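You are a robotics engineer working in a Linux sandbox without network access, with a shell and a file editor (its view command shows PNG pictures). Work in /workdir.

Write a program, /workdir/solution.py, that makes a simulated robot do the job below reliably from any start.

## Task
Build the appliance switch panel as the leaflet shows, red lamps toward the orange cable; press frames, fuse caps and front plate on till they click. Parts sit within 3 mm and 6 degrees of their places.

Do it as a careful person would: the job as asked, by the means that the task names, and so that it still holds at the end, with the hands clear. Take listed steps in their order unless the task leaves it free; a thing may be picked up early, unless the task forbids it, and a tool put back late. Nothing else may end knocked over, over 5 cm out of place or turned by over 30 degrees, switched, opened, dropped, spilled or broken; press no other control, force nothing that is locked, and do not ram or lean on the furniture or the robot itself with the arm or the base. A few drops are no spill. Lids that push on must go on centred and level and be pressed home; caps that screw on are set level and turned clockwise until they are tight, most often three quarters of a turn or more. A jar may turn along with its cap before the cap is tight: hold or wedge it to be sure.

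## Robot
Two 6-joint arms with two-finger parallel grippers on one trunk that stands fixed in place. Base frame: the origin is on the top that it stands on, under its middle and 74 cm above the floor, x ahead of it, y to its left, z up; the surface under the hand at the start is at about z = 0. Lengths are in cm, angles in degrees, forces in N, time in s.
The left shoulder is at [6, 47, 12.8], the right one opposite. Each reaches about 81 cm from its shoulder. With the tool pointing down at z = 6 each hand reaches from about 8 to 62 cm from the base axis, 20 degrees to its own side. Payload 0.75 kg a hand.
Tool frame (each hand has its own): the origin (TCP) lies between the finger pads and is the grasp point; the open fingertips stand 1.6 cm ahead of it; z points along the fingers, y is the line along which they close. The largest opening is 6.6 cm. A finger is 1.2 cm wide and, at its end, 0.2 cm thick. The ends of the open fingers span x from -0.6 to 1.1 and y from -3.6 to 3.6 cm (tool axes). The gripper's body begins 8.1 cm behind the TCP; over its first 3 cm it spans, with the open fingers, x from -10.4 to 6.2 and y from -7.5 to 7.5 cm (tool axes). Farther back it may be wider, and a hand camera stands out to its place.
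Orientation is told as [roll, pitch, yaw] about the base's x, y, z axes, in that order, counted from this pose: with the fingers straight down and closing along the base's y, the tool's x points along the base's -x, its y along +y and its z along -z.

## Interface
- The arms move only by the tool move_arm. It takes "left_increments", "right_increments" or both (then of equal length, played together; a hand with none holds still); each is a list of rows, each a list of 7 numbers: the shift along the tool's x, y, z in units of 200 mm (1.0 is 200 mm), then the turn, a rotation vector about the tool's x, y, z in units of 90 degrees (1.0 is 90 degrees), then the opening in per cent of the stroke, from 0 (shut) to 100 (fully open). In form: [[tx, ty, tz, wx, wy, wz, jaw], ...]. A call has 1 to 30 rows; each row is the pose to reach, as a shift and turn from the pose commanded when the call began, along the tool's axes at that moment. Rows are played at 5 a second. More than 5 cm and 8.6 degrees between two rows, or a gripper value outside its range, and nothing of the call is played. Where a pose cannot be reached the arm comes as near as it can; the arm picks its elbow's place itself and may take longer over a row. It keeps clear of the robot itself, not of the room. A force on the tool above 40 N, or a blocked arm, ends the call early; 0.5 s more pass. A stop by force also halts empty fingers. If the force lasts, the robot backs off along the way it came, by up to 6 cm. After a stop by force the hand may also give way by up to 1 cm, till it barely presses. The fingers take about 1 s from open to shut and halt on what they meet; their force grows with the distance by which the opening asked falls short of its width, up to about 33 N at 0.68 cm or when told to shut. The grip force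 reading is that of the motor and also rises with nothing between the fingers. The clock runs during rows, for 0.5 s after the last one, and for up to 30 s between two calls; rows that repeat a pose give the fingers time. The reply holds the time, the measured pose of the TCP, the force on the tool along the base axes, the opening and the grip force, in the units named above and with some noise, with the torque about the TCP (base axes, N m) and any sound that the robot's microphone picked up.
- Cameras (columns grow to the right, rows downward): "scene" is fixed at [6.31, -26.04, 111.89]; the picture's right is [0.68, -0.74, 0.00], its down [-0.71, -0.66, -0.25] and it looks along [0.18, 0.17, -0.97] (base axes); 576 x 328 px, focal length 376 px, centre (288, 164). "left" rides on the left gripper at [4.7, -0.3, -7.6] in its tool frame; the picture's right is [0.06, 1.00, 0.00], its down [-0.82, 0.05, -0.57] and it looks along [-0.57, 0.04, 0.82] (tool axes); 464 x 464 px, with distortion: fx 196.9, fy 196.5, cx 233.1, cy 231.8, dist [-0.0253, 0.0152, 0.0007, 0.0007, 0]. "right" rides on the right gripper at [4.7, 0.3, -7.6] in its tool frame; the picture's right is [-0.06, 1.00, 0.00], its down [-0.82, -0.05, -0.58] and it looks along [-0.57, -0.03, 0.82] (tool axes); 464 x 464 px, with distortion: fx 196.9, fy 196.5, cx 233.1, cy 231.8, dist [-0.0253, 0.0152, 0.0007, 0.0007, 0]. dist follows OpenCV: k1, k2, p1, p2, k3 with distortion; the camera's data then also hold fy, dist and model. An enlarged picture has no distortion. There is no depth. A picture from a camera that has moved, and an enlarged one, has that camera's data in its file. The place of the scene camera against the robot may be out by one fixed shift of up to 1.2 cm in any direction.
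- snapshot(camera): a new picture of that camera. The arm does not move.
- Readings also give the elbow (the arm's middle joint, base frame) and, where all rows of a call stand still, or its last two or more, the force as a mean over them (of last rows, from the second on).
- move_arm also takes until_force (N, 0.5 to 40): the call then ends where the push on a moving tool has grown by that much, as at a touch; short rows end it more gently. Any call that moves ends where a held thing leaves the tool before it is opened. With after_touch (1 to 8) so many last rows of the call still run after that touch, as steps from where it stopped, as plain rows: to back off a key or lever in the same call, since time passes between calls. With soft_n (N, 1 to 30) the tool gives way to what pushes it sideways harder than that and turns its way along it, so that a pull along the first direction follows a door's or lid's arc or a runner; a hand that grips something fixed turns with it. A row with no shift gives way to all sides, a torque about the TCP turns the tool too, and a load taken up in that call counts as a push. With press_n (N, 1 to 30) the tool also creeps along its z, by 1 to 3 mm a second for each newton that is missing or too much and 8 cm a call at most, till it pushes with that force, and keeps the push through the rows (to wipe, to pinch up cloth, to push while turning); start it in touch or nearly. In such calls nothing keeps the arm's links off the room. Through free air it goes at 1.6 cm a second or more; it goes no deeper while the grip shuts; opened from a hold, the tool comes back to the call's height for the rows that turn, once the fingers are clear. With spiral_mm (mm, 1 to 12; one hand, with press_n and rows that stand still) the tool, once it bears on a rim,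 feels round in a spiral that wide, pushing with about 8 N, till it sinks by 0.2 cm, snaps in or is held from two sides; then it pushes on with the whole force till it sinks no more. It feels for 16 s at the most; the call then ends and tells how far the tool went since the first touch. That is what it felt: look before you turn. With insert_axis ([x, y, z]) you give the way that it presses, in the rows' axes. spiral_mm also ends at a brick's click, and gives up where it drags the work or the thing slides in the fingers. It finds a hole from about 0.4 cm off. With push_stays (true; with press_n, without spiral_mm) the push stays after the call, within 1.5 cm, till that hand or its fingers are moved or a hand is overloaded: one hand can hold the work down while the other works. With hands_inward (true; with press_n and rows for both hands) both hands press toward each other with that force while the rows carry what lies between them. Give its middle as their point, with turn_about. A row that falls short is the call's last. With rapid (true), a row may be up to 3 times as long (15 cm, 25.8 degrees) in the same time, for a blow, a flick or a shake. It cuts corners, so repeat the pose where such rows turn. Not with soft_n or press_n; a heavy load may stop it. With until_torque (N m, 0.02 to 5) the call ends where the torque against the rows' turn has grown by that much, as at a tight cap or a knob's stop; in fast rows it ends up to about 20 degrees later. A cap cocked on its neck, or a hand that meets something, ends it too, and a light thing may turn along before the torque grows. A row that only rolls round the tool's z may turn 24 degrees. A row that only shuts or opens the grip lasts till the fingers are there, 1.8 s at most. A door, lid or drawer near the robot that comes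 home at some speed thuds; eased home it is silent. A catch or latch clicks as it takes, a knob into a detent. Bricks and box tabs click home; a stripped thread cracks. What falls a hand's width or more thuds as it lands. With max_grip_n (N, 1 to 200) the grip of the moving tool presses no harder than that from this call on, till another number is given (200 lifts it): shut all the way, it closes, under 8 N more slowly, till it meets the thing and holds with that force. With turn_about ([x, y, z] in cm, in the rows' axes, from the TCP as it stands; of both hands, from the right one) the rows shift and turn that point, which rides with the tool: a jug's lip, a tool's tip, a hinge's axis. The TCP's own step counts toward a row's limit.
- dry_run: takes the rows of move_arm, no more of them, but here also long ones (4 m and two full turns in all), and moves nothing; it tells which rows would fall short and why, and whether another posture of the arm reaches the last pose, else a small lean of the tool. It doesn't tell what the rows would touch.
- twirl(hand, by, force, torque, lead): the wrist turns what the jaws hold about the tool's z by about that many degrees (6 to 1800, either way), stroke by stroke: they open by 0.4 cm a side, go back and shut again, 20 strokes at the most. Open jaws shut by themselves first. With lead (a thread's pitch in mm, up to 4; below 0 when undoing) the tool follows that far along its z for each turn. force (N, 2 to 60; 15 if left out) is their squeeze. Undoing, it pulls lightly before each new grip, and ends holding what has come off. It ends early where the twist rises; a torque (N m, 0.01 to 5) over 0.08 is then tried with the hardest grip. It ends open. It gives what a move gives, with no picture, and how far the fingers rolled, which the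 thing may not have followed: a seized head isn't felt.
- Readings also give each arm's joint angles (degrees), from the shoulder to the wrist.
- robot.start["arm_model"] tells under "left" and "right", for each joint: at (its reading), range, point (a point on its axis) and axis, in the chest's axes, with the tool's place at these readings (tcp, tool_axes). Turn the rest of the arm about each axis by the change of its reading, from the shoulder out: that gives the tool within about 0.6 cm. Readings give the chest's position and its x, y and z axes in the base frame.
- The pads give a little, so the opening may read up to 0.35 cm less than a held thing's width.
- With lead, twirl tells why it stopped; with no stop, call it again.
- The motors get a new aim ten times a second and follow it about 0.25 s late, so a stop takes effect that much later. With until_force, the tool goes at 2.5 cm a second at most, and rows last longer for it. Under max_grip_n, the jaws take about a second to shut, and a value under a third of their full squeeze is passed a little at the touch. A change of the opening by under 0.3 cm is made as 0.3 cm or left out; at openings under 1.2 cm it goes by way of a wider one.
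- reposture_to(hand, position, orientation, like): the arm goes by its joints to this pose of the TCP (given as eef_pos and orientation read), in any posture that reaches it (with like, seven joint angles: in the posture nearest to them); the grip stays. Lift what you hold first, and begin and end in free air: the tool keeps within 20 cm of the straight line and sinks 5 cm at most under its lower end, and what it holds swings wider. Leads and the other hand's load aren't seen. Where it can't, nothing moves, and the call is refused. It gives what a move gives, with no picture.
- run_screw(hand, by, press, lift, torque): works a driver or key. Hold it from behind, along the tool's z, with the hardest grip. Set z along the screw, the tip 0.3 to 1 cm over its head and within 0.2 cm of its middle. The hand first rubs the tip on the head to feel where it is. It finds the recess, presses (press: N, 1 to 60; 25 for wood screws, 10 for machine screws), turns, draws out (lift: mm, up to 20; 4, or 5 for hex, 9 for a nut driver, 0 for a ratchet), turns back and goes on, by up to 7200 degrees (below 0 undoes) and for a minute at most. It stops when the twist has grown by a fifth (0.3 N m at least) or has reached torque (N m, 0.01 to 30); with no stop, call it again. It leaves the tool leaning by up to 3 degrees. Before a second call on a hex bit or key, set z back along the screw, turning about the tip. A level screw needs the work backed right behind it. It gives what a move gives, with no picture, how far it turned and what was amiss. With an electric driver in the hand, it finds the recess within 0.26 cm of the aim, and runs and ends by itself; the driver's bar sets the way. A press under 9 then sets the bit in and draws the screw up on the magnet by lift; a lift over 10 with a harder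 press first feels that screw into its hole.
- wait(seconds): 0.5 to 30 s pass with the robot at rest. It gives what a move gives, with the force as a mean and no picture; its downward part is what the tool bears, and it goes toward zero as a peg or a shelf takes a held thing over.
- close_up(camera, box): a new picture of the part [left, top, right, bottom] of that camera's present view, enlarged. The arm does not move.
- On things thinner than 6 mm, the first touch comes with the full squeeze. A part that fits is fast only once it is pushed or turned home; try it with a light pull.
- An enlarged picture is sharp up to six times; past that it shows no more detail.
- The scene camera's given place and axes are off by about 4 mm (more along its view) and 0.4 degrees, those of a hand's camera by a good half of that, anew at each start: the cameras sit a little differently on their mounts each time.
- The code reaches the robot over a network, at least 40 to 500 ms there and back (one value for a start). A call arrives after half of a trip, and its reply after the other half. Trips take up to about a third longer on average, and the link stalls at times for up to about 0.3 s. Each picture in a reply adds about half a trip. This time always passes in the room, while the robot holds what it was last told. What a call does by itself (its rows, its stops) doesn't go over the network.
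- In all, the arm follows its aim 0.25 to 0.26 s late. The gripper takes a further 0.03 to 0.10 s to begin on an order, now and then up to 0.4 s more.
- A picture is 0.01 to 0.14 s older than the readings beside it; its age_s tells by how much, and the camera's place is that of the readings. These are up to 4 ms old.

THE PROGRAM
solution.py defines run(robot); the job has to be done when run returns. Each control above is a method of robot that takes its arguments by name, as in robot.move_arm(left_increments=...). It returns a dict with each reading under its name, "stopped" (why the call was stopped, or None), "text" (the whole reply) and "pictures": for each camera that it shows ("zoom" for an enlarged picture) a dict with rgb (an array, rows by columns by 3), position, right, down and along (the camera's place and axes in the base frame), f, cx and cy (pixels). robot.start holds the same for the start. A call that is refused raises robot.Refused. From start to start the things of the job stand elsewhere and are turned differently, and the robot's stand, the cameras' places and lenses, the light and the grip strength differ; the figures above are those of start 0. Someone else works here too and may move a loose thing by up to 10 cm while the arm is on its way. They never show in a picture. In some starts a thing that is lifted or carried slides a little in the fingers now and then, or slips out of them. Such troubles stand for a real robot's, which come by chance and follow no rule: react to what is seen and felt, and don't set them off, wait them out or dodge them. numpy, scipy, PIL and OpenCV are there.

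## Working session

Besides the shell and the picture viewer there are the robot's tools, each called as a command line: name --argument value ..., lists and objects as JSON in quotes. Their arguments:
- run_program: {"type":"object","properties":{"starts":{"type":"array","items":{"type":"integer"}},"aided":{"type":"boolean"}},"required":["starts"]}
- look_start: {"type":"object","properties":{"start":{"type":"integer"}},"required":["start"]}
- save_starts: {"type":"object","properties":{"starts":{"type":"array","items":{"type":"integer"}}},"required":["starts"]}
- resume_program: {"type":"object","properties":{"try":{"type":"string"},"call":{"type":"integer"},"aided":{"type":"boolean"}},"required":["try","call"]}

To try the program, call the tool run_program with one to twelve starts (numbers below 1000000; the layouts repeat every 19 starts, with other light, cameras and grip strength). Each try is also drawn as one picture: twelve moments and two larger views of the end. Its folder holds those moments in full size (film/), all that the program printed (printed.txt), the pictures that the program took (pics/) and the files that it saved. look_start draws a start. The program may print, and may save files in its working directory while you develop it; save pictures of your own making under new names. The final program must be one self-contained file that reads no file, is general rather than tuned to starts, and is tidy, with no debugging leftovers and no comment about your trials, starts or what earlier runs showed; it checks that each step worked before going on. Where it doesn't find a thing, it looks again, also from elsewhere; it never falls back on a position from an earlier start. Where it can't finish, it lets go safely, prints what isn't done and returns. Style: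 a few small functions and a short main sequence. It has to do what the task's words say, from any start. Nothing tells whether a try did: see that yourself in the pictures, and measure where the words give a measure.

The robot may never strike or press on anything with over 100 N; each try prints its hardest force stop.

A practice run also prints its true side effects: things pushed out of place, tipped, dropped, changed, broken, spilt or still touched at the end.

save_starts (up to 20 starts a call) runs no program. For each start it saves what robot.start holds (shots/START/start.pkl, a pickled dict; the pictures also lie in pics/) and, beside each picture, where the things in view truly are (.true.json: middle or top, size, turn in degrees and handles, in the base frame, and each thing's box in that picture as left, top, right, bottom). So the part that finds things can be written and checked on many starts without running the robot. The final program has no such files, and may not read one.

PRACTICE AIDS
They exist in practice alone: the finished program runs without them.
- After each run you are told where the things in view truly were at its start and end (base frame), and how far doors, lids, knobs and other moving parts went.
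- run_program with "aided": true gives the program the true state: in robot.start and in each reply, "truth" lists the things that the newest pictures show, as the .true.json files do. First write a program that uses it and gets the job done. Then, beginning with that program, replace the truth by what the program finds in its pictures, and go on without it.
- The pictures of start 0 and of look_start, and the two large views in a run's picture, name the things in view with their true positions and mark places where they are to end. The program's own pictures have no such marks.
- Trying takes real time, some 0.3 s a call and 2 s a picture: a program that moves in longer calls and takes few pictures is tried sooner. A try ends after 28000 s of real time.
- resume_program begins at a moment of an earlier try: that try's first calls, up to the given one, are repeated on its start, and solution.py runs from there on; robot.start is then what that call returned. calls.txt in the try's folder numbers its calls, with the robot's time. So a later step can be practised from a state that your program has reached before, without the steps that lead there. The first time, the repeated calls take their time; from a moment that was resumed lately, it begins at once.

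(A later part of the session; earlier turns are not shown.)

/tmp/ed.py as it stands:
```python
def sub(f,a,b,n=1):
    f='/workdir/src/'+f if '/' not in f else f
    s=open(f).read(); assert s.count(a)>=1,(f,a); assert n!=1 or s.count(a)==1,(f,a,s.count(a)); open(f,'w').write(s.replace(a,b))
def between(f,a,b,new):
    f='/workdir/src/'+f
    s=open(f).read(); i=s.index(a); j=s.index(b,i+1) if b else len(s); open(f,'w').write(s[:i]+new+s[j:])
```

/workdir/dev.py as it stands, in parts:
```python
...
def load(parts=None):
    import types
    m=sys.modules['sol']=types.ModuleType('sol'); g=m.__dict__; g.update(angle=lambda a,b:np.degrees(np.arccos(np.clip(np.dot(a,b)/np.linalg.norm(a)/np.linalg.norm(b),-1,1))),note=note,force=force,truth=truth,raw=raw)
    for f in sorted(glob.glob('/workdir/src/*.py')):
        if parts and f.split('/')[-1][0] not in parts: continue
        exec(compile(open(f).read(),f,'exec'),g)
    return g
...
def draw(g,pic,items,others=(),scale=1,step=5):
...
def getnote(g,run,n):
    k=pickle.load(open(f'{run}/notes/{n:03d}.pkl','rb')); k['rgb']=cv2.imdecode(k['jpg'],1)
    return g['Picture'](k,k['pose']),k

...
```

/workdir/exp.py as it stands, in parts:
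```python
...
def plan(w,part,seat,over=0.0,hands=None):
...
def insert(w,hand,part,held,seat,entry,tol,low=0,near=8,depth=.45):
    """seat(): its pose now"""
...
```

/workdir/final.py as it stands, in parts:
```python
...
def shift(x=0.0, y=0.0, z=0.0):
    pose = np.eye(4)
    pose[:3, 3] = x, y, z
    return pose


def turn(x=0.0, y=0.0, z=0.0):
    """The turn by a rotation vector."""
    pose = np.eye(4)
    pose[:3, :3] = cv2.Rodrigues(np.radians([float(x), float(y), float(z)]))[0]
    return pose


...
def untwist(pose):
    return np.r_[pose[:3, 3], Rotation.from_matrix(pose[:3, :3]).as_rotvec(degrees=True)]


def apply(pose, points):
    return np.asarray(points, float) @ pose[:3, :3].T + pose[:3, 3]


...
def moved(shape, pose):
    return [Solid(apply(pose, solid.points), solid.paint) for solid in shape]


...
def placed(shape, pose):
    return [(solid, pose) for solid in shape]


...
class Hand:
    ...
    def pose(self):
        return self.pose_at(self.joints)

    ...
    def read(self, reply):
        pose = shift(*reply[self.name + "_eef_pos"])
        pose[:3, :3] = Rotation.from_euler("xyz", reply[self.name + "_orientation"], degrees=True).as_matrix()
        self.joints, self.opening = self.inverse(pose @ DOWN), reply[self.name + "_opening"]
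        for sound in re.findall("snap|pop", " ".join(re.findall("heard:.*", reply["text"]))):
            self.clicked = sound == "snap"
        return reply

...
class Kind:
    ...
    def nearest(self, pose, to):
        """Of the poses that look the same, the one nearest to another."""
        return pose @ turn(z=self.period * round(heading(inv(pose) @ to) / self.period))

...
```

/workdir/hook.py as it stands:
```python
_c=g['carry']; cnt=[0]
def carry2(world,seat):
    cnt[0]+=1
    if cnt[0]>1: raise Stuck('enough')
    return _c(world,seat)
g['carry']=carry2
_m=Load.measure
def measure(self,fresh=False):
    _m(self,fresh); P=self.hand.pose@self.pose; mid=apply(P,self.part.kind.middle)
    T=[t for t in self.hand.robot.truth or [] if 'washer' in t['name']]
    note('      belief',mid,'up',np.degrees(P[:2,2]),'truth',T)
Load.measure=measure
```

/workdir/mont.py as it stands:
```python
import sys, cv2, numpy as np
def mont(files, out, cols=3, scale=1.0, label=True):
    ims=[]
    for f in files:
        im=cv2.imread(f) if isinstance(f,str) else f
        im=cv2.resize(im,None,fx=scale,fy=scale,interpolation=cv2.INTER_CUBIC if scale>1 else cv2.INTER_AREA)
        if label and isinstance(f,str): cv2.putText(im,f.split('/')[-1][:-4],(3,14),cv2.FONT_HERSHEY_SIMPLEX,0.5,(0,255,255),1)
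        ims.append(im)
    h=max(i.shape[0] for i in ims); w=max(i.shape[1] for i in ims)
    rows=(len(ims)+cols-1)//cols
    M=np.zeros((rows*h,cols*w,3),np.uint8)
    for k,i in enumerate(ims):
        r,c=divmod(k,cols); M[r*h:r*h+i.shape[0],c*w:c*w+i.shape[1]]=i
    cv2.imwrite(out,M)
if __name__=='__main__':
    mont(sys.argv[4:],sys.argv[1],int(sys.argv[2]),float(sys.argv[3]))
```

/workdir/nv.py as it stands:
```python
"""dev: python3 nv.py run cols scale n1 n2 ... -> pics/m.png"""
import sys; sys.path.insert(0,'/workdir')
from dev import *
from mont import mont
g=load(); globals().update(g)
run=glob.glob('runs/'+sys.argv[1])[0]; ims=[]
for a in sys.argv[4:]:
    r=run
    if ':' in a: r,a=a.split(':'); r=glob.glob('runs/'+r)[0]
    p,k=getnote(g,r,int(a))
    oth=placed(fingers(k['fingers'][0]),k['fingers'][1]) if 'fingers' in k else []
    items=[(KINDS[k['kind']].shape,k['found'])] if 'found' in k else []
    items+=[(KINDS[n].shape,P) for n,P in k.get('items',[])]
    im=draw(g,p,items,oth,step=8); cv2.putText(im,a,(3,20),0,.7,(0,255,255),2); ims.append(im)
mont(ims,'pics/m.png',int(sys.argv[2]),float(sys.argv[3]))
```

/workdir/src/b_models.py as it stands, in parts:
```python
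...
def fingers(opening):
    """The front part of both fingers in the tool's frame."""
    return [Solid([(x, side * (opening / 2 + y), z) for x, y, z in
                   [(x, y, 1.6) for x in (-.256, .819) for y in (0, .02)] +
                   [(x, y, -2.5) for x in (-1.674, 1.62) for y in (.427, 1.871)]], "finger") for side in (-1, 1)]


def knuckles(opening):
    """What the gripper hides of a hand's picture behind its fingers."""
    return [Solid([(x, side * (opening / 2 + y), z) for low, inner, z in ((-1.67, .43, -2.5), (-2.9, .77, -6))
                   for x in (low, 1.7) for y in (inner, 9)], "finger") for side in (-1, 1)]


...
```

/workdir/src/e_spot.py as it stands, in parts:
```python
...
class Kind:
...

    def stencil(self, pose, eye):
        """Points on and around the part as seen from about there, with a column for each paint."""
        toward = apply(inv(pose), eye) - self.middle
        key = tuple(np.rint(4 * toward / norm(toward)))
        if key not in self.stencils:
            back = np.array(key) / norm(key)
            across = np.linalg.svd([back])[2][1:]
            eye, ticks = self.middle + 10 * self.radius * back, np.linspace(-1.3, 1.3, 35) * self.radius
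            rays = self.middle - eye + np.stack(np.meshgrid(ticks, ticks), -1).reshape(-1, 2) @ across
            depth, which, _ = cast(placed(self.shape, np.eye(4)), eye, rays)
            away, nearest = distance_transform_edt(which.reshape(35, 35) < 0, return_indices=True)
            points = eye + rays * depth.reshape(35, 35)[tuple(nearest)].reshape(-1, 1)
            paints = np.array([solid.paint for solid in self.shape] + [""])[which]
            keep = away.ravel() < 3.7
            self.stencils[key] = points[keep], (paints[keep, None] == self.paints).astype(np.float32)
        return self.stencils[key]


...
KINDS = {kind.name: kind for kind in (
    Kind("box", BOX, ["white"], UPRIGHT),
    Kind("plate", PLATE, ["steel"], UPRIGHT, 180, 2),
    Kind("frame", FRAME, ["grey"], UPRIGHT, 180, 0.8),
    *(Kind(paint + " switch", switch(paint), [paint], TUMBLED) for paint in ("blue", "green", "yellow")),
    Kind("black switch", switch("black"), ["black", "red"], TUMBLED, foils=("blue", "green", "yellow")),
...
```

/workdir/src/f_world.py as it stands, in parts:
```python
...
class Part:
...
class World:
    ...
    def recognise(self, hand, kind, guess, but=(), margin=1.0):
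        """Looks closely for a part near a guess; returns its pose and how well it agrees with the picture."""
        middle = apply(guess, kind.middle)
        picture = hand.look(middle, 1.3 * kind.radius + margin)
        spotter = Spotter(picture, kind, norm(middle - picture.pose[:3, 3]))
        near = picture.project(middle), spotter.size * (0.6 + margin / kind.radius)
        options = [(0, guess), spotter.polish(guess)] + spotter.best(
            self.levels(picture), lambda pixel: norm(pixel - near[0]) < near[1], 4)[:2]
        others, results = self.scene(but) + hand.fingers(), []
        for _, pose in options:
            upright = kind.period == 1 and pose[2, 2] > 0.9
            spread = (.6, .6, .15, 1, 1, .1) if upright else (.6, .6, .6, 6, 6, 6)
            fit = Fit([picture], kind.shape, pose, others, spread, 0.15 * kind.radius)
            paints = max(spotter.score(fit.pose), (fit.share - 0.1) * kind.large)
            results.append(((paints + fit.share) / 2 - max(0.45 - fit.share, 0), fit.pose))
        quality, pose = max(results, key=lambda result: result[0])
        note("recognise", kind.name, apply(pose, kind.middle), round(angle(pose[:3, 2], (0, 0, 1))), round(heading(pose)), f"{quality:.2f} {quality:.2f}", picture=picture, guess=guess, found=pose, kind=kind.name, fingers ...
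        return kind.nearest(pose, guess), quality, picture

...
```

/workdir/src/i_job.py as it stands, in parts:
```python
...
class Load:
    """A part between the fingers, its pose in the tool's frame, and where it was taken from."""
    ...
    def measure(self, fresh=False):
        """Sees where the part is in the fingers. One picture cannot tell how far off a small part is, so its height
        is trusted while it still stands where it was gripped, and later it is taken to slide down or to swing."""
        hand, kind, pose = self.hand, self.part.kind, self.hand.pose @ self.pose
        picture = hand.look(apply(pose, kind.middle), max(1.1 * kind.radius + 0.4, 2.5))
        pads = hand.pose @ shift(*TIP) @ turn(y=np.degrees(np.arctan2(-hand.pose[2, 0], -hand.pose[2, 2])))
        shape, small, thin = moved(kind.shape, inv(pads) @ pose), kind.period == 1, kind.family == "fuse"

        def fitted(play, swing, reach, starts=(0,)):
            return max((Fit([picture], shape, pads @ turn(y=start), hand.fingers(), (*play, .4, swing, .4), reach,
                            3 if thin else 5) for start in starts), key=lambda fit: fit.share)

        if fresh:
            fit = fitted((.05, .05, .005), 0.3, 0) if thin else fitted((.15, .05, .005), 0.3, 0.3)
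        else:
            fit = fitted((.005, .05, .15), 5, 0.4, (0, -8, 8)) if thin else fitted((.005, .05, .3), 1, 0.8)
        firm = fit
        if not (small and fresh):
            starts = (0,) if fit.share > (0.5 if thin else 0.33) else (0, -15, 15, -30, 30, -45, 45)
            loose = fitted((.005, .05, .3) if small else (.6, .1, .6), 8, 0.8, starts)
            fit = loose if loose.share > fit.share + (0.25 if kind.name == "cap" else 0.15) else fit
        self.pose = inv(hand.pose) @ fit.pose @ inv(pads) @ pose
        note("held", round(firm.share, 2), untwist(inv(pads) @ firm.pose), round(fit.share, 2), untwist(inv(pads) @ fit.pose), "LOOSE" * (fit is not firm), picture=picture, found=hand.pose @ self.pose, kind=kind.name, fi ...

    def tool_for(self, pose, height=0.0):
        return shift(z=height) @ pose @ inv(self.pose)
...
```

```bash
cd /workdir && cat runs/032*/log.txt | sed 's/np.float64//g' | cut -c1-520 | head -40
```

```text
saved s4 at call 219 t 379.8 cpu 1
PLAN black switch at x 3, y -1.27 in the box [22.64 17.09  3.19] left 12 3.17 1.5 True [ 3.   -1.27 -1.55]
recognise black switch [22.86 17.14  3.17] 0 64 0.76 0.76 #0
recognise black switch [22.89 17.17  3.17] 2 64 0.67 0.67 #1
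shut 3.08 [ 0.1   0.02 -0.05]
held 0.36 [ 0.03  0.02  0.    0.38  0.04 -0.26] 0.55 [ 0.07  0.03 -0.1   0.2  -3.62 -0.22] LOOSE #2
      belief [22.92 17.19  3.28] up [ 5.48 -3.12] truth [{'name': 'washer switch module', 'centre': [23.0, 17.2, 3.1], 'size': [2.5, 5.0, 3.7], 'yaw': -26.0, 'tilt': 0, 'foot_top_z': [1.2, 4.9]}]
held 0.54 [ 0.    0.   -0.01 -0.07 -0.08 -0.  ] 0.54 [ 0.    0.   -0.01 -0.07 -0.08 -0.  ]  #3
      belief [23.   17.04  6.69] up [ 5.1  -2.12] truth [{'name': 'washer switch module', 'centre': [23.1, 17.1, 6.5], 'size': [2.5, 5.0, 3.7], 'yaw': -26.0, 'tilt': 1, 'foot_top_z': [4.6, 8.4]}]
held 0.36 [ 0.   -0.01  0.22  0.23 -0.02 -0.24] 0.57 [0.07 0.   0.12 0.33 1.67 0.15] LOOSE #4
      belief [36.48 -0.44  9.46] up [0.27 1.03] truth [{'name': 'washer switch module', 'centre': [36.5, -0.3, 9.0], 'size': [2.5, 5.0, 3.7], 'yaw': -91.0, 'tilt': 9, 'foot_top_z': [7.0, 11.1]}]
panel [(0.53), (0.52)] 1370 [ 0.11 -0.04  0.16  0.16  0.1   0.06] #5
over [ 0.02  0.06  2.45  0.11  0.01 -0.08] [ 2.1 -3.5 -1.3]
peck [-0.05 -0.15  2.08] [-2.7  3.5  7.7]
  [244] move_arm spiral 438.9 | the left tool went since the first touch: [0.01, 0.22, -1.64] / stopped in row 5 (left hand): it sank and bears again, or is held from two sides; the commanded pose is now the measured one
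felt [-0.01  0.06  0.44] [-0.8  1.4  0.2]
held 0.54 [ 0.   -0.01 -0.    0.41  0.03 -0.08] 0.54 [ 0.   -0.01 -0.    0.41  0.03 -0.08]  #6
      belief [36.55 -0.53  7.58] up [-0.15  0.37] truth [{'name': 'washer switch module', 'centre': [36.6, -0.5, 7.3], 'size': [2.5, 5.0, 3.7], 'yaw': -91.0, 'tilt': 9, 'foot_top_z': [5.3, 9.4]}]
panel [(0.52), (0.52)] 1346 [ 0.09 -0.08 -0.17  0.12  0.04 -0.08] #7
seen [-0.07  0.13  0.62]
held 0.57 [ 0.    0.   -0.03  0.19  0.    0.02] 0.57 [ 0.    0.   -0.03  0.19  0.    0.02]  #8
      belief [36.61 -0.61 10.47] up [-0.53  0.47] truth [{'name': 'washer switch module', 'centre': [36.8, -0.5, 10.3], 'size': [2.5, 5.0, 3.7], 'yaw': -91.0, 'tilt': 9, 'foot_top_z': [8.2, 12.3]}]
panel [(0.53), (0.53)] 1303 [-0.11  0.02 -0.06 -0.19  0.03 -0.06] #9
over [-0.   -0.03  2.34 -0.05  0.02  0.15] [-4.2  3.5  3.7]
peck [ 0.13 -0.09  2.31] [-3.5  5.2  9.8]
  [254] move_arm spiral 457.1 | the left tool went since the first touch: [0.01, 0.18, -1.6] / stopped in row 5 (left hand): it sank and bears again, or is held from two sides; the commanded pose is now the measured one
felt [0.1  0.13 0.7 ] [-0.4 -0.6  1.5]
held 0.51 [-0.   -0.   -0.    0.25 -0.44 -0.1 ] 0.51 [-0.   -0.   -0.    0.25 -0.44 -0.1 ]  #10
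      belief [36.63 -0.53  7.61] up [ 0.17 -0.69] truth [{'name': 'washer switch module', 'centre': [36.7, -0.5, 7.3], 'size': [2.5, 5.0, 3.7], 'yaw': -91.0, 'tilt': 8, 'foot_top_z': [5.3, 9.4]}]
panel [(0.52), (0.53)] 1327 [ 0.09 -0.01  0.07  0.2  -0.01  0.01] #11
seen [0.02 0.16 0.64]
held 0.55 [-0.    0.   -0.    0.08  0.43  0.04] 0.55 [-0.    0.   -0.    0.08  0.43  0.04]  #12
      belief [36.84 -0.66 10.85] up [-0.28  0.25] truth [{'name': 'washer switch module', 'centre': [37.0, -0.6, 10.6], 'size': [2.5, 5.0, 3.7], 'yaw': -91.0, 'tilt': 8, 'foot_top_z': [8.6, 12.6]}]
panel [(0.55), (0.55)] 1275 [-0.03 -0.03 -0.01 -0.22 -0.01 -0.05] #13
over [-0.    0.04  2.34  0.29  0.1  -0.04] [ 3.4 -3.8  0. ]
peck [ 0.03 -0.12  2.27] [-1.5  3.8  9.6]
  [268] move_arm spiral 484.2 | the left tool went since the first touch: [-0.38, 0.5, -0.79] / stopped in row 5 (left hand): it sank and bears again, or is held from two sides; the commanded pose is now the measured one
felt [-0.36  0.41  1.47] [-1.8  0.9  0. ]
held 0.54 [ 0.01 -0.01 -0.01  0.14  0.14  0.11] 0.54 [ 0.01 -0.01 -0.01  0.14  0.14  0.11]  #14
      belief [36.23 -0.31  8.45] up [ 0.17 -0.02] truth [{'name': 'washer switch module', 'centre': [36.3, -0.3, 8.2], 'size': [2.5, 5.0, 3.7], 'yaw': -90.0, 'tilt': 9, 'foot_top_z': [6.1, 10.2]}]
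```

```bash
cd /workdir && rm hook.py; : > resume.txt; cat > drift.py <<'E'
import sys,re; sys.path.insert(0,'/workdir')
from dev import *
inv=np.linalg.inv
rows=[]
for f in sorted(sum([glob.glob(f'runs/{a}/log.txt') for a in sys.argv[1:]],[])):
    run=f[:-8]; plan=None
    N=lambda l: pickle.load(open(f"{run}/notes/{int(l.split('#')[1]):03d}.pkl",'rb'))
    for l in open(f):
        if l.startswith('PLAN'):
            m=re.match(r'PLAN (.*?) at x (\S+), y (\S+) in the box \[.*?\] (\w+) (\S+) (\S+)',l); plan=m and m.groups(); first=True; held=[]
        if l.startswith('held'): held.append(l)
        if l.startswith('peck') and plan and first:
            v=np.array(re.findall(r'\[([^\]]*)\]',l)[0].split(),float); first=False
            entry={'frame':.92,'cap':1.35}.get(plan[0],1.63 if plan[0].endswith(' fuse') else 2.15)
            a,b=N(held[0]),N(held[-1])
            if a['found'][2,2]<0.9: continue
            H0,H1=a['fingers'][1],b['fingers'][1]
            up=H0[2,:3]  # true up in the tool
            e=[np.degrees(np.cross(up,(inv(H)@k['found'])[:3,2])) for H,k in ((H0,a),(H1,b))]
            rows.append((plan[0].replace('brown ','').replace('red ',''),e[0][1],e[1][1],e[1][0],v[2]<entry-.3,run[5:],plan[4],sum('LOOSE' in h for h in held)))
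for kind in sorted(set(r[0] for r in rows)):
    R=[r for r in rows if r[0]==kind]; e=np.array([r[1:4] for r in R]); ok=np.array([r[4] for r in R])
    print(kind,len(R),'fresh',e[:,0].mean().round(1),e[:,0].std().round(1),'last',e[:,1].mean().round(1),e[:,1].std().round(1),'roll',e[:,2].std().round(1),'|',[(f'<{hi}',int(ok[s].sum()),int(s.sum())) for lo,hi in ((0,.5),(.5,1),(1,2),(2,4),(4,90)) for s in [(abs(e[:,1])>=lo)&(abs(e[:,1])<hi)]])
E
python3 drift.py '02[4-8]*' '030*'
```

```text
Traceback (most recent call last):
  File "/workdir/drift.py", line 11, in <module>
    if l.startswith('held'): held.append(l)
                             ^^^^
NameError: name 'held' is not defined. Did you mean: 'help'?
```

```bash
cd /workdir && sed -i 's/run=f\[:-8\]; plan=None/run=f[:-8]; plan=None; held=[]/' drift.py && python3 drift.py '02[4-8]*' '030*'; echo; python3 drift.py '030*'
```

```text
black switch 42 fresh -0.8 2.1 last -0.3 2.2 roll 3.2 | [('<0.5', 13, 15), ('<1', 9, 11), ('<2', 6, 7), ('<4', 0, 2), ('<90', 1, 7)]
blue switch 38 fresh 0.3 0.4 last 0.5 0.7 roll 4.5 | [('<0.5', 16, 23), ('<1', 7, 12), ('<2', 0, 2), ('<4', 0, 0), ('<90', 1, 1)]
cap 148 fresh 0.3 3.2 last 0.7 3.8 roll 0.4 | [('<0.5', 36, 37), ('<1', 25, 26), ('<2', 39, 42), ('<4', 22, 23), ('<90', 19, 20)]
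frame 80 fresh -0.0 0.2 last 0.1 0.6 roll 0.3 | [('<0.5', 62, 74), ('<1', 3, 3), ('<2', 1, 1), ('<4', 2, 2), ('<90', 0, 0)]
fuse 155 fresh 3.1 2.7 last 2.0 2.8 roll 0.5 | [('<0.5', 20, 21), ('<1', 20, 25), ('<2', 46, 50), ('<4', 31, 37), ('<90', 18, 22)]
fuse module 156 fresh -0.4 0.7 last -0.1 0.9 roll 0.5 | [('<0.5', 84, 114), ('<1', 14, 18), ('<2', 8, 14), ('<4', 5, 10), ('<90', 0, 0)]
green switch 38 fresh 0.2 0.7 last 0.3 1.3 roll 0.5 | [('<0.5', 19, 23), ('<1', 5, 7), ('<2', 3, 6), ('<4', 0, 0), ('<90', 2, 2)]
yellow switch 37 fresh -0.1 0.9 last 0.0 1.1 roll 5.0 | [('<0.5', 20, 26), ('<1', 5, 7), ('<2', 0, 1), ('<4', 1, 2), ('<90', 0, 1)]

black switch 15 fresh -1.8 2.8 last -1.5 2.7 roll 0.4 | [('<0.5', 4, 4), ('<1', 3, 3), ('<2', 2, 2), ('<4', 0, 0), ('<90', 0, 6)]
blue switch 11 fresh 0.3 0.3 last 0.5 0.4 roll 0.5 | [('<0.5', 5, 6), ('<1', 1, 3), ('<2', 0, 2), ('<4', 0, 0), ('<90', 0, 0)]
cap 44 fresh -0.0 0.5 last 0.9 1.1 roll 0.4 | [('<0.5', 14, 14), ('<1', 9, 10), ('<2', 13, 14), ('<4', 4, 5), ('<90', 1, 1)]
frame 24 fresh 0.0 0.1 last 0.2 0.7 roll 0.2 | [('<0.5', 19, 22), ('<1', 0, 0), ('<2', 1, 1), ('<4', 1, 1), ('<90', 0, 0)]
fuse 44 fresh 2.8 0.7 last 0.8 0.6 roll 0.3 | [('<0.5', 11, 11), ('<1', 13, 16), ('<2', 16, 16), ('<4', 1, 1), ('<90', 0, 0)]
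fuse module 44 fresh -0.6 0.8 last -0.1 1.0 roll 0.5 | [('<0.5', 28, 32), ('<1', 4, 4), ('<2', 1, 3), ('<4', 1, 5), ('<90', 0, 0)]
green switch 12 fresh -0.1 0.7 last 0.2 2.2 roll 0.4 | [('<0.5', 5, 5), ('<1', 0, 2), ('<2', 1, 3), ('<4', 0, 0), ('<90', 2, 2)]
yellow switch 11 fresh -0.3 0.9 last 0.3 0.3 roll 6.4 | [('<0.5', 5, 8), ('<1', 2, 3), ('<2', 0, 0), ('<4', 0, 0), ('<90', 0, 0)]
```

```bash
cd /workdir && cat > /tmp/q.py <<'E'
import sys,re; sys.path.insert(0,'/workdir')
from dev import *
from mont import mont
g=load(); globals().update(g)
def level(pose,mid):
    at=shift(*apply(pose,mid)); return at@turn(*np.degrees(np.cross(pose[:3,2],(0,0,1))))@inv(at)@pose
ims=[]
def first_held(run,name):
    plan=''
    for l in open(run+'/log.txt'):
        if l.startswith('PLAN'): plan=l; first=True
        if l.startswith('held') and name in plan and 'True' in plan and first: return int(l.split('#')[1])
for run,name in (('runs/030_start58','black'),('runs/030_start52','black'),('runs/030_start58','yellow'),('runs/030_start52','green'),('runs/030_start52','blue'),('runs/030_start53','yellow')):
    p,k=getnote(g,run,first_held(run,name)); kind=KINDS[k['kind']]
    oth=placed(fingers(k['fingers'][0]-.1),k['fingers'][1])
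    P=level(k['before'],kind.middle); P[2,3]=1.2 if P[2,3]>.6 else 0
    f=Fit([p],kind.shape,P,oth,(.2,.2,.03,.01,.01,1),0.3); print(name,f.share,untwist(inv(P)@f.pose))
    im=draw(g,p,[(kind.shape,f.pose)],oth,scale=1.4,step=6); ims.append(np.clip((im/255.)**.6*255,0,255).astype(np.uint8)[80:520])
mont(ims,'pics/m.png',2,1)
E
python3 /tmp/q.py
```

```text
black 0.48761000206982935 [-0.01  0.03 -0.06  0.   -0.    0.15]
black 0.599208283862198 [-0.01 -0.06  0.07 -0.    0.    0.05]
yellow 0.4385908396642903 [ 0.05 -0.18  0.03  0.   -0.   -0.33]
green 0.5166697954702699 [-0.01 -0.   -0.01 -0.   -0.    0.06]
blue 0.5044624949391426 [-0.01  0.02  0.04 -0.    0.   -0.01]
yellow 0.6043035612062252 [ 0.01  0.08 -0.02 -0.   -0.    0.08]
```

View /workdir/pics/m.png

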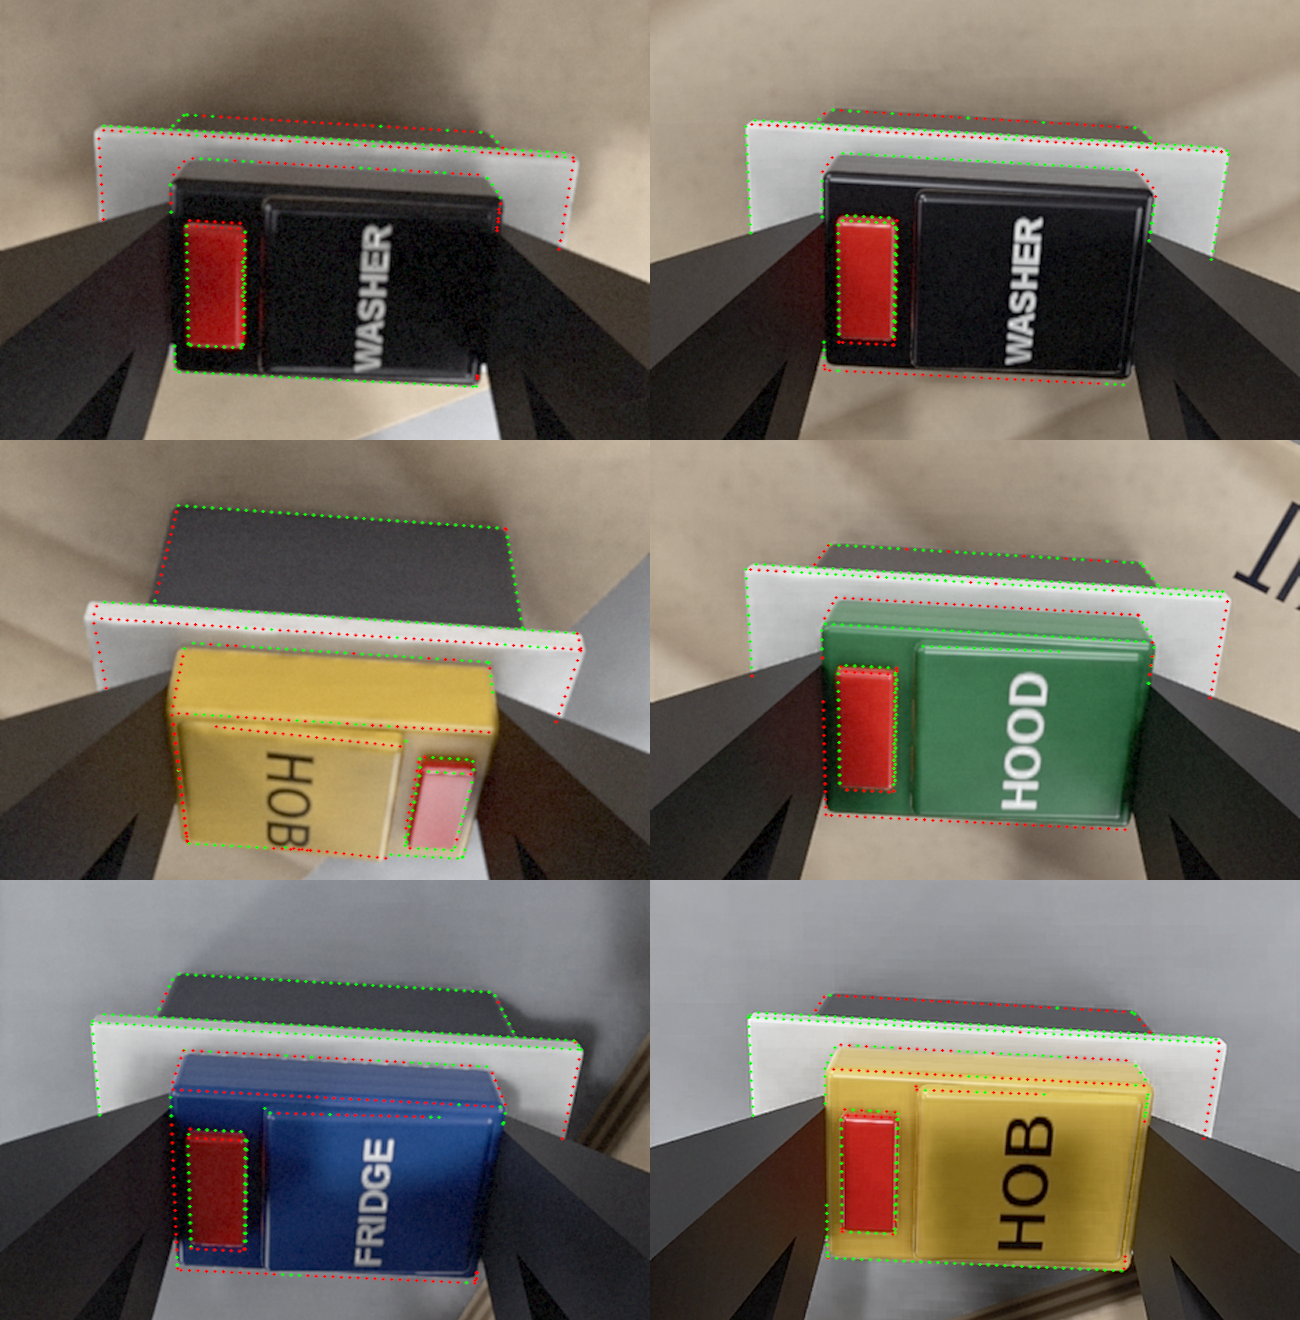

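```bash
cd /workdir && python3 - <<'E'
exec(open('/tmp/ed.py').read())
sub('e_spot.py','''    def stencil(self, pose, eye):''','''    def rested(self, picture, pose, others):
        """A pose that is nearly one of the ways to lie is fitted again as exactly that: pictures tell tilt poorly."""
        up = max((pose[:3, :3] @ rest[2, :3] for rest in self.rests), key=lambda up: up[2])
        if up[2] < 0.99 or self.period == 1:
            return pose
        middle = shift(*apply(pose, self.middle))
        level = turn(*np.degrees(np.cross(up, (0, 0, 1)))) @ inv(middle) @ pose
        return Fit([picture], moved(self.shape, level), middle, others, (.3, .3, .3, .05, .05, 3), 0.4).pose @ level

    def stencil(self, pose, eye):''')
E
cat > /tmp/q.py <<'E'
import sys,re; sys.path.insert(0,'/workdir')
from dev import *
from collections import defaultdict
g=load(); globals().update(g)
S=defaultdict(list)
for run in sorted(glob.glob('runs/030*'))[int(sys.argv[1])::2]:
    L=open(run+'/log.txt').read().split('\n')
    for i,l in enumerate(L):
        if l.startswith('recognise') and L[i-1].startswith('recognise') and L[i-2].startswith('PLAN'):
            out=[]
            for ll in L[i-1:i+1]:
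                p,k=getnote(g,run,int(ll.split('#')[1])); kind=KINDS[k['kind']]
                if kind.period==1: break
                oth=placed(fingers(k['fingers'][0]-.1)+knuckles(k['fingers'][0]),k['fingers'][1])
                P=kind.rested(p,k['found'],oth); out.append((apply(k['found'],kind.middle),apply(P,kind.middle),k['found'],P))
            else:
                d0,d1=out[1][0]-out[0][0],out[1][1]-out[0][1]
                S[kind.name].append(np.r_[norm(d0[:2]),d0[2],norm(d1[:2]),d1[2],abs(untwist(inv(out[0][2])@out[1][2])[5]),abs(untwist(inv(out[0][3])@out[1][3])[5])])
                if norm(d1)>.25: print(run,l[:70],d0,d1)
for n,v in S.items(): print(n,len(v),np.sqrt((np.array(v)**2).mean(0)))
E
(OMP_NUM_THREADS=1 python3 /tmp/q.py 0 > /tmp/o0 & OMP_NUM_THREADS=1 python3 /tmp/q.py 1 > /tmp/o1; wait); cat /tmp/o0 /tmp/o1
```

```text
frame 12 [ 0.02  0.02  0.02  0.02 73.47 73.46]
blue switch 6 [0.03 0.02 0.03 0.02 0.07 0.04]
green switch 6 [0.04 0.02 0.03 0.02 0.15 0.06]
black switch 9 [0.05 0.04 0.03 0.03 0.09 0.07]
yellow switch 10 [0.05 0.05 0.06 0.06 0.11 0.08]
fuse module 24 [0.04 0.04 0.04 0.05 0.11 0.07]
plate 6 [0.16 0.03 0.06 0.02 0.49 0.5 ]
runs/030_start48 recognise yellow switch [13.05  4.49  1.85] 3 -59 0.71 0.71 #101 [ 0.09  0.36 -0.58] [ 0.06  0.29 -0.53]
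runs/030_start50 recognise plate [ 40.36 -32.4    4.26] 6 0 0.59 0.59 #214 [-6.01 -0.18  0.23] [-6.   -0.01 -0.02]
frame 12 [ 0.03  0.03  0.03  0.03 51.96 51.96]
blue switch 6 [0.04 0.02 0.04 0.04 0.17 0.05]
green switch 6 [0.03 0.03 0.04 0.02 0.06 0.05]
black switch 10 [0.05 0.03 0.05 0.04 0.09 0.09]
yellow switch 12 [0.12 0.17 0.1  0.16 0.14 0.06]
fuse module 20 [ 0.04  0.05  0.03  0.06 56.91 56.9 ]
plate 6 [2.46 0.14 2.45 0.02 0.54 0.15]
```

```bash
cd /workdir && python3 - <<'E'
exec(open('/tmp/ed.py').read())
sub('f_world.py','''        quality, pose = max(results, key=lambda result: result[0])
''','''        quality, pose = max(results, key=lambda result: result[0] + 0.08 * (result is results[0]))
        pose = kind.rested(picture, pose, others)
''')
between('i_job.py','''        def fitted(''','''        self.pose = inv(hand.pose)''','''        def fitted(play, swing, reach, starts=(0,)):
            return max((Fit([picture], shape, pads @ turn(y=start), hand.fingers(), (*play, .4, swing, .4), reach,
                            3 if thin else 5) for start in starts), key=lambda fit: fit.share)

        if fresh:
            fit = fitted((.05, .05, .005), 0.3, 0) if thin else fitted((.15, .05, .005), 0.1, 0.3)
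        elif thin:
            fit = fitted((.005, .05, .15), 5, 0.4, (0, -8, 8))
        else:
            fit = fitted((.005, .05, .3), 1 if kind.large else 0.1, 0.8)
        firm = fit
        if not (small and fresh):
            starts = (0,) if fit.share > (0.5 if thin else 0.33) else (0, -15, 15, -30, 30, -45, 45)
            loose = fitted((.005, .05, .3) if small else (.6, .1, .6), 8, 0.8, starts)
            plain = kind.large or thin or abs(untwist(inv(pads) @ loose.pose)[4]) > 7
            fit = loose if plain and loose.share > fit.share + (0.25 if kind.name == "cap" else 0.15) else fit
''')
E
cat > chain.py <<'E'
import sys,re; sys.path.insert(0,'/workdir')
from dev import *
g=load(); globals().update(g)
LOG=[]; g['note']=lambda *a,**k: LOG.append(a)
class H:
    def look(s,*a): return s.p
    def fingers(s): return placed(fingers(s.opening-.1)+knuckles(s.opening),s.pose)
for run in sorted(glob.glob('runs/'+sys.argv[1]))[int(sys.argv[3])::2]:
    load=None; out=''
    for l in list(open(run+'/log.txt'))+['PLAN']:
        if l.startswith('PLAN'):
            if out: print(run[5:],plan[5:18],out)
            plan=l; load=None; out=''
        if not re.search(sys.argv[2],plan[:20]): continue
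        if l.startswith('recognise'): last=l
        if l.startswith(('peck','felt')) and out: out+=' '+l[:4].upper()
        if l.startswith('held'):
            p,k=getnote(g,run,int(l.split('#')[1])); kind=KINDS[k['kind']]
            h=H(); h.p=p; h.opening,h.pose=k['fingers']; fresh=load is None
            if fresh:
                pp,kk=getnote(g,run,int(last.split('#')[1])); hh=H(); hh.opening,hh.pose=kk['fingers']
                old=kind.nearest(kk['found'],k['before']); new=kind.rested(pp,old,hh.fingers())
                load=Load.__new__(Load); load.part=Part(kind,None); load.pose=inv(h.pose)@new@inv(old)@k['before']
            load.hand=h; load.measure(fresh); a=LOG[-1]
            o=np.array(re.findall(r'\[([^\]]*)\]',l)[1].split(),float)
            out+=f' | {a[3]:.2f} '+(f'x{a[4][0]:.2f}' if fresh else f'z{a[4][2]:.2f}({o[2]:.2f})')+(f' L{a[4][4]:.0f}' if a[5] else '')
E
(OMP_NUM_THREADS=1 python3 chain.py '030*' 'black|green' 0 > /tmp/o0 & OMP_NUM_THREADS=1 python3 chain.py '030*' 'black|green' 1 > /tmp/o1; wait); cat /tmp/o0 /tmp/o1 | cut -c1-330
```

```text
Traceback (most recent call last):
  File "/workdir/chain.py", line 14, in <module>
    if not re.search(sys.argv[2],plan[:20]): continue
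                                 ^^^^
NameError: name 'plan' is not defined
Traceback (most recent call last):
  File "/workdir/chain.py", line 14, in <module>
    if not re.search(sys.argv[2],plan[:20]): continue
                                 ^^^^
NameError: name 'plan' is not defined
```

```bash
cd /workdir && sed -i "s/load=None; out=''\$/load=None; out=''; plan=locals().get('plan','') if 0 else plan0(locals())/; " chain.py && python3 - <<'E'
s=open('/workdir/chain.py').read()
s=s.replace("; plan=locals().get('plan','') if 0 else plan0(locals())","")
s=s.replace("    load=None; out=''\n    for l","    load=None; out=''; plan=''\n    for l")
open('/workdir/chain.py','w').write(s)
E
(OMP_NUM_THREADS=1 python3 chain.py '030*' 'black|green' 0 > /tmp/o0 & OMP_NUM_THREADS=1 python3 chain.py '030*' 'black|green' 1 > /tmp/o1; wait); cat /tmp/o0 /tmp/o1 | cut -c1-330
```

```text
030_start46 green switch   | 0.51 x-0.02 | 0.51 z0.01(-0.00) | 0.40 z-0.00(-0.00) PECK
030_start46 black switch   | 0.38 x-0.28 | 0.46 z0.00(-0.00) | 0.49 z-0.01(0.02)
030_start46 black switch   | 0.45 x-0.01 | 0.57 z0.10(-0.05) | 0.54 z-0.10(-0.03) PECK FELT | 0.46 z-0.01(-0.00) | 0.53 z0.14(-0.06) PECK FELT | 0.49 z-0.12(0.04) | 0.49 z0.11(-0.07) PECK FELT | 0.46 z-0.01(-0.00) | 0.48 z0.00(-0.02)
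030_start46 black switch   | 0.55 x0.00 | 0.56 z0.01(0.01) | 0.44 z-0.00(0.01) PECK
030_start49 green switch   | 0.50 x-0.22 | 0.47 z0.00(0.00) | 0.48 z0.00(0.00) PECK
030_start49 black switch   | 0.79 x-0.01 | 0.72 z0.00(0.01) | 0.82 z-0.02(-0.01) PECK
030_start51 green switch   | 0.44 x-0.02 | 0.48 z0.00(0.00) | 0.52 z0.03(0.03) PECK
030_start51 black switch   | 0.53 x0.03 | 0.59 z-0.03(-0.02) | 0.54 z0.04(0.02) PECK
030_start53 green switch   | 0.41 x0.03 | 0.47 z0.00(-0.00) | 0.45 z0.51(0.52) PECK FELT | 0.44 z0.01(0.06)
030_start53 black switch   | 0.39 x0.02 | 0.45 z0.01(0.26) | 0.47 z-0.00(0.01) PECK
030_start55 green switch   | 0.52 x0.02 | 0.58 z0.00(0.00) | 0.43 z-0.00(-0.02) PECK FELT | 0.27 z0.01(0.04)
030_start55 black switch   | 0.37 x0.01 | 0.47 z0.00(0.00) | 0.50 z-0.00(-0.00)
030_start55 black switch   | 0.51 x0.01 | 0.54 z-0.02(-0.01) | 0.49 z0.00(0.00) PECK
030_start57 green switch   | 0.51 x-0.01 | 0.58 z0.01(0.01) | 0.51 z0.00(0.00) PECK
030_start57 black switch   | 0.44 x-0.02 | 0.44 z-0.01(0.00) | 0.49 z-0.00(-0.00) PECK
030_start48 green switch   | 0.69 x-0.00 | 0.66 z0.01(0.01) | 0.33 z0.19(0.81) PECK
030_start48 black switch   | 0.35 x0.06 | 0.45 z0.01(0.01) | 0.43 z0.02(0.02) PECK
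030_start50 green switch   | 0.53 x-0.01 | 0.57 z0.01(0.00) | 0.48 z-0.01(-0.01) PECK
030_start50 black switch   | 0.46 x0.13 | 0.47 z0.00(0.00) | 0.58 z0.13(-0.00)
030_start50 black switch   | 0.51 x0.01 | 0.51 z0.12(-0.00) | 0.46 z-0.02(-0.03) PECK FELT | 0.39 z-0.07(-0.00) | 0.50 z0.11(-0.02) PECK FELT | 0.44 z-0.02(0.00) | 0.48 z0.01(-0.02) PECK
030_start52 green switch   | 0.52 x0.03 | 0.53 z0.02(0.03) | 0.46 z0.09(0.22) PECK FELT | 0.45 z-0.11(-0.01)
030_start52 black switch   | 0.55 x0.05 | 0.55 z0.11(-0.01) | 0.47 z-0.03(-0.00) PECK FELT | 0.38 z-0.10(-0.00) | 0.51 z0.10(-0.04) PECK FELT | 0.40 z-0.01(0.57) | 0.39 z0.01(-0.40) PECK FELT | 0.61 z-0.07(0.63) L15 | 0.52 z-0.02(-0.01)
030_start52 black switch   | 0.50 x0.01 | 0.53 z0.10(-0.03) | 0.48 z-0.13(-0.01) PECK FELT | 0.40 z0.08(-0.28)
030_start54 green switch   | 0.62 x0.01 | 0.70 z0.18(0.16) | 0.42 z0.26(0.22) PECK FELT | 0.40 z-0.32(-0.02)
030_start54 black switch   | 0.46 x-0.02 | 0.64 z0.01(0.02) | 0.31 z-0.03(-0.03)
030_start54 black switch   | 0.43 x0.01 | 0.54 z0.15(0.03) | 0.33 z0.37(0.38) PECK FELT | 0.32 z0.79(0.97)
030_start56 green switch   | 0.59 x0.01 | 0.58 z0.03(0.05) | 0.30 z0.14(0.20) PECK
030_start56 black switch   | 0.54 x-0.00 | 0.53 z0.00(0.01) | 0.52 z0.00(0.00) PECK
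030_start58 green switch   | 0.41 x-0.03 | 0.36 z0.11(0.01) | 0.52 z0.52(0.61) PECK
030_start58 black switch   | 0.43 x-0.02 | 0.50 z0.11(-0.00) | 0.36 z0.22(0.22) PECK FELT | 0.35 z-0.08(-0.07) | 0.36 z0.00(0.05) PECK FELT | 0.37 z-0.03(-0.00) | 0.37 z0.01(-0.01) PECK FELT | 0.38 z0.06(0.01) | 0.45 z0.02(-0.01)
030_start58 black switch   | 0.50 x-0.04 | 0.58 z0.00(0.00) | 0.40 z0.00(0.01) PECK
```

```bash
cd /workdir && python3 - <<'E'
import re,glob
import numpy as np
from collections import defaultdict
S=defaultdict(list)
for f in sorted(glob.glob('runs/02[4-8]*/log.txt')+glob.glob('runs/030*/log.txt')):
    P=[]
    for l in open(f):
        if l.startswith('PLAN'): plan=l.split()[1]
        if l.startswith('touch'): P=[]; t=l
        if l.startswith('   press'): P.append(np.array(re.findall(r'\[([^\]]*)\]',l)[0].split(),float))
        if l.startswith('click'):
            P=np.array(P); d=np.linalg.norm((P-P[0])[:,:2],axis=1).max(); S[plan,l.split()[1]].append(d)
            if 'False' in l: print(f[5:16],plan,t.strip(),len(P),round(d,2))
for k,v in S.items(): print(k,len(v),np.percentile(v,[50,90,100]).round(2))
E
python3 nv.py 030_start56 5 0.55 172 174 176 178
```

```text
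Traceback (most recent call last):
  File "<stdin>", line 10, in <module>
AttributeError: 'numpy.ndarray' object has no attribute 'append'
```

View /workdir/pics/m.png

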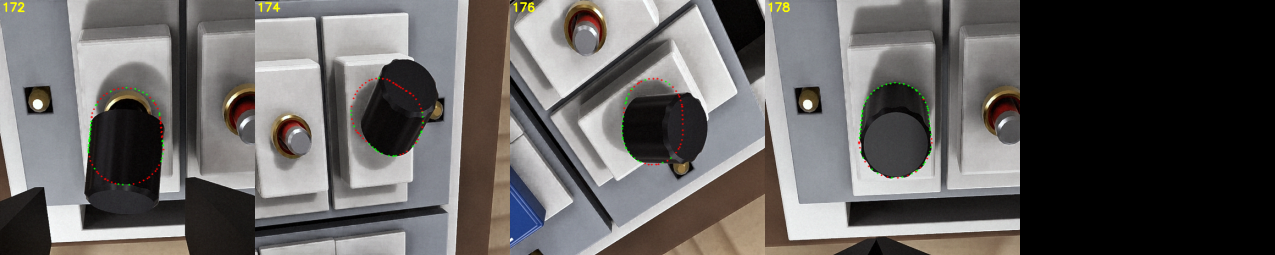

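```bash
cd /workdir && python3 - <<'E'
import re,glob
import numpy as np
from collections import defaultdict
S=defaultdict(list)
for f in sorted(glob.glob('runs/02[4-8]*/log.txt')+glob.glob('runs/030*/log.txt')):
    P=[]; out=[]; plan='';n=0
    for l in open(f):
        if l.startswith('PLAN'): plan=' '.join(l.split()[1:3]).replace(' at',''); n=0; felt=False
        if l.startswith(('peck','felt')): felt=True
        if l.startswith('held') and plan:
            n+=1
            v=np.array(re.findall(r'\[([^\]]*)\]',l)[1].split(),float)
            if n>1 and not felt and v[2]>0.17: out.append(f'{plan[:8]}:{n}:{v[2]:.2f}/{v[4]:.0f}')
        if 'slipped' in l: out.append('OUT '+plan)
        if l.startswith('touch'): P=[]; t=l
        if l.startswith('   press'): P.append(np.array(re.findall(r'\[([^\]]*)\]',l)[0].split(),float))
        if l.startswith('click') and plan:
            Q=np.array(P); d=np.linalg.norm((Q-Q[0])[:,:2],axis=1).max(); S[plan,l.split()[1]].append(d)
    print(f[5:16],' '.join(out))
for k,v in S.items(): print(k,len(v),np.percentile(v,[50,90,100]).round(2))
E
```

```text
024_start1/ 
025_start1/ brown fu:2:0.68/7 red fuse:2:0.67/7 brown fu:2:0.78/7
025_start14 red fuse:2:0.69/6 brown fu:2:0.79/6 red fuse:2:0.67/5
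025_start16 brown fu:2:0.23/1 red fuse:2:0.55/5 brown fu:2:0.67/5 red fuse:2:0.36/4
025_start17 red fuse:2:0.73/-3 red fuse:2:0.57/3
026_start0/ black sw:2:0.23/0 black sw:3:0.25/0 brown fu:3:0.22/0 brown fu:3:0.24/1
026_start10 brown fu:3:0.19/-1 plate:3:0.18/3
026_start12 blue swi:3:0.30/3 green sw:3:0.23/-0 black sw:2:0.21/0
026_start13 frame:2:0.22/0 OUT frame green sw:3:0.20/1 OUT yellow switch yellow s:2:0.21/-0 fuse mod:3:0.54/3 red fuse:3:0.25/1
026_start15 green sw:2:0.21/0 green sw:3:0.19/0 red fuse:3:0.25/2
026_start18 black sw:3:0.20/0 brown fu:2:0.28/1 brown fu:2:0.39/-0
026_start2/ black sw:2:0.18/3 fuse mod:3:0.33/1 red fuse:3:0.34/7
026_start3/ cap:3:0.21/9
026_start4/ blue swi:3:0.31/2 green sw:3:0.30/1 black sw:3:0.26/2 fuse mod:3:0.35/5 brown fu:3:0.19/1 plate:3:0.19/3
026_start5/ blue swi:3:0.26/2 green sw:2:0.26/0
026_start7/ blue swi:3:0.43/5 fuse mod:3:0.31/2 brown fu:3:0.34/-0 brown fu:2:0.22/-0 cap:3:0.30/6
026_start9/ green sw:3:0.22/0 red fuse:3:0.26/2 brown fu:2:0.18/1 cap:3:0.28/5 cap:3:0.46/8 cap:3:0.31/12
027_start19 green sw:2:0.20/1 black sw:2:0.20/0 black sw:3:0.22/0 yellow s:2:0.21/1 yellow s:3:0.19/1 brown fu:2:0.50/-1
027_start20 blue swi:3:0.24/1 green sw:2:0.24/0 black sw:2:0.24/2 brown fu:2:0.26/-1 red fuse:3:0.39/1
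027_start21 blue swi:2:0.23/0 black sw:2:0.26/3 brown fu:2:0.39/1 red fuse:2:0.42/1 red fuse:3:0.33/-0 brown fu:2:0.37/-32 red fuse:2:0.19/4 red fuse:3:0.48/3
027_start22 frame:3:0.64/0 green sw:2:0.27/2 fuse mod:3:0.51/4 brown fu:2:0.29/-1 cap:3:0.25/12
027_start23 blue swi:2:0.29/-1 green sw:2:0.23/-1 green sw:3:0.60/1 yellow s:2:0.21/0 yellow s:3:0.22/1 fuse mod:3:0.48/-0 cap:3:0.19/3
027_start25 blue swi:2:0.29/0 green sw:2:0.19/-1 green sw:3:0.25/0 black sw:2:0.28/0 black sw:3:0.27/0 red fuse:2:0.26/-0 red fuse:3:0.41/1
027_start27 blue swi:2:0.27/0 blue swi:3:0.29/2 black sw:2:0.20/2 yellow s:3:0.51/3 fuse mod:2:0.44/-0 red fuse:2:0.32/-1
027_start30 blue swi:3:0.19/0 black sw:2:0.24/-0 yellow s:2:0.19/5 yellow s:2:0.24/0 yellow s:3:0.22/0 brown fu:2:0.31/1
027_start33 blue swi:2:0.27/0 green sw:2:0.23/0 fuse mod:3:0.29/4 fuse mod:2:0.62/1 brown fu:2:0.29/-2 cap:2:0.19/6
027_start35 green sw:3:0.29/-0 black sw:2:0.20/3 fuse mod:3:0.52/2 fuse mod:3:0.22/1 brown fu:2:0.36/-1
027_start36 yellow s:2:0.22/0 yellow s:3:0.21/0 cap:3:0.82/22
027_start37 frame:3:0.38/1 blue swi:2:0.18/-0 blue swi:3:0.21/0 black sw:3:0.47/-0 yellow s:2:0.24/0 yellow s:3:0.62/0
028_start33 
028_start35 
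028_start36 
028_start37 
030_start46 
030_start48 green sw:3:0.81/-5
030_start49 
030_start50 
030_start51 OUT plate
030_start52 blue swi:3:0.51/1 green sw:3:0.22/0 plate:3:0.37/-3
030_start53 frame:3:0.18/2 green sw:3:0.52/1 black sw:2:0.26/9
030_start54 green sw:3:0.22/-1 black sw:3:0.38/0 fuse mod:3:0.49/1 plate:3:0.26/-1
030_start55 
030_start56 green sw:3:0.20/5 yellow s:3:0.29/1 fuse mod:2:0.52/3
030_start57 
030_start58 frame:3:0.49/0 frame:2:0.20/3 green sw:3:0.61/0 black sw:3:0.22/0
('frame', 'True') 77 [0.06 0.11 8.78]
('cap', 'True') 140 [0.06 0.15 8.78]
('frame', 'False') 3 [8.47 8.69 8.74]
('plate', 'False') 5 [0.28 0.54 0.54]
('plate', 'True') 27 [0.08 0.25 0.42]
('cap', 'False') 6 [0.18 0.66 0.85]
```

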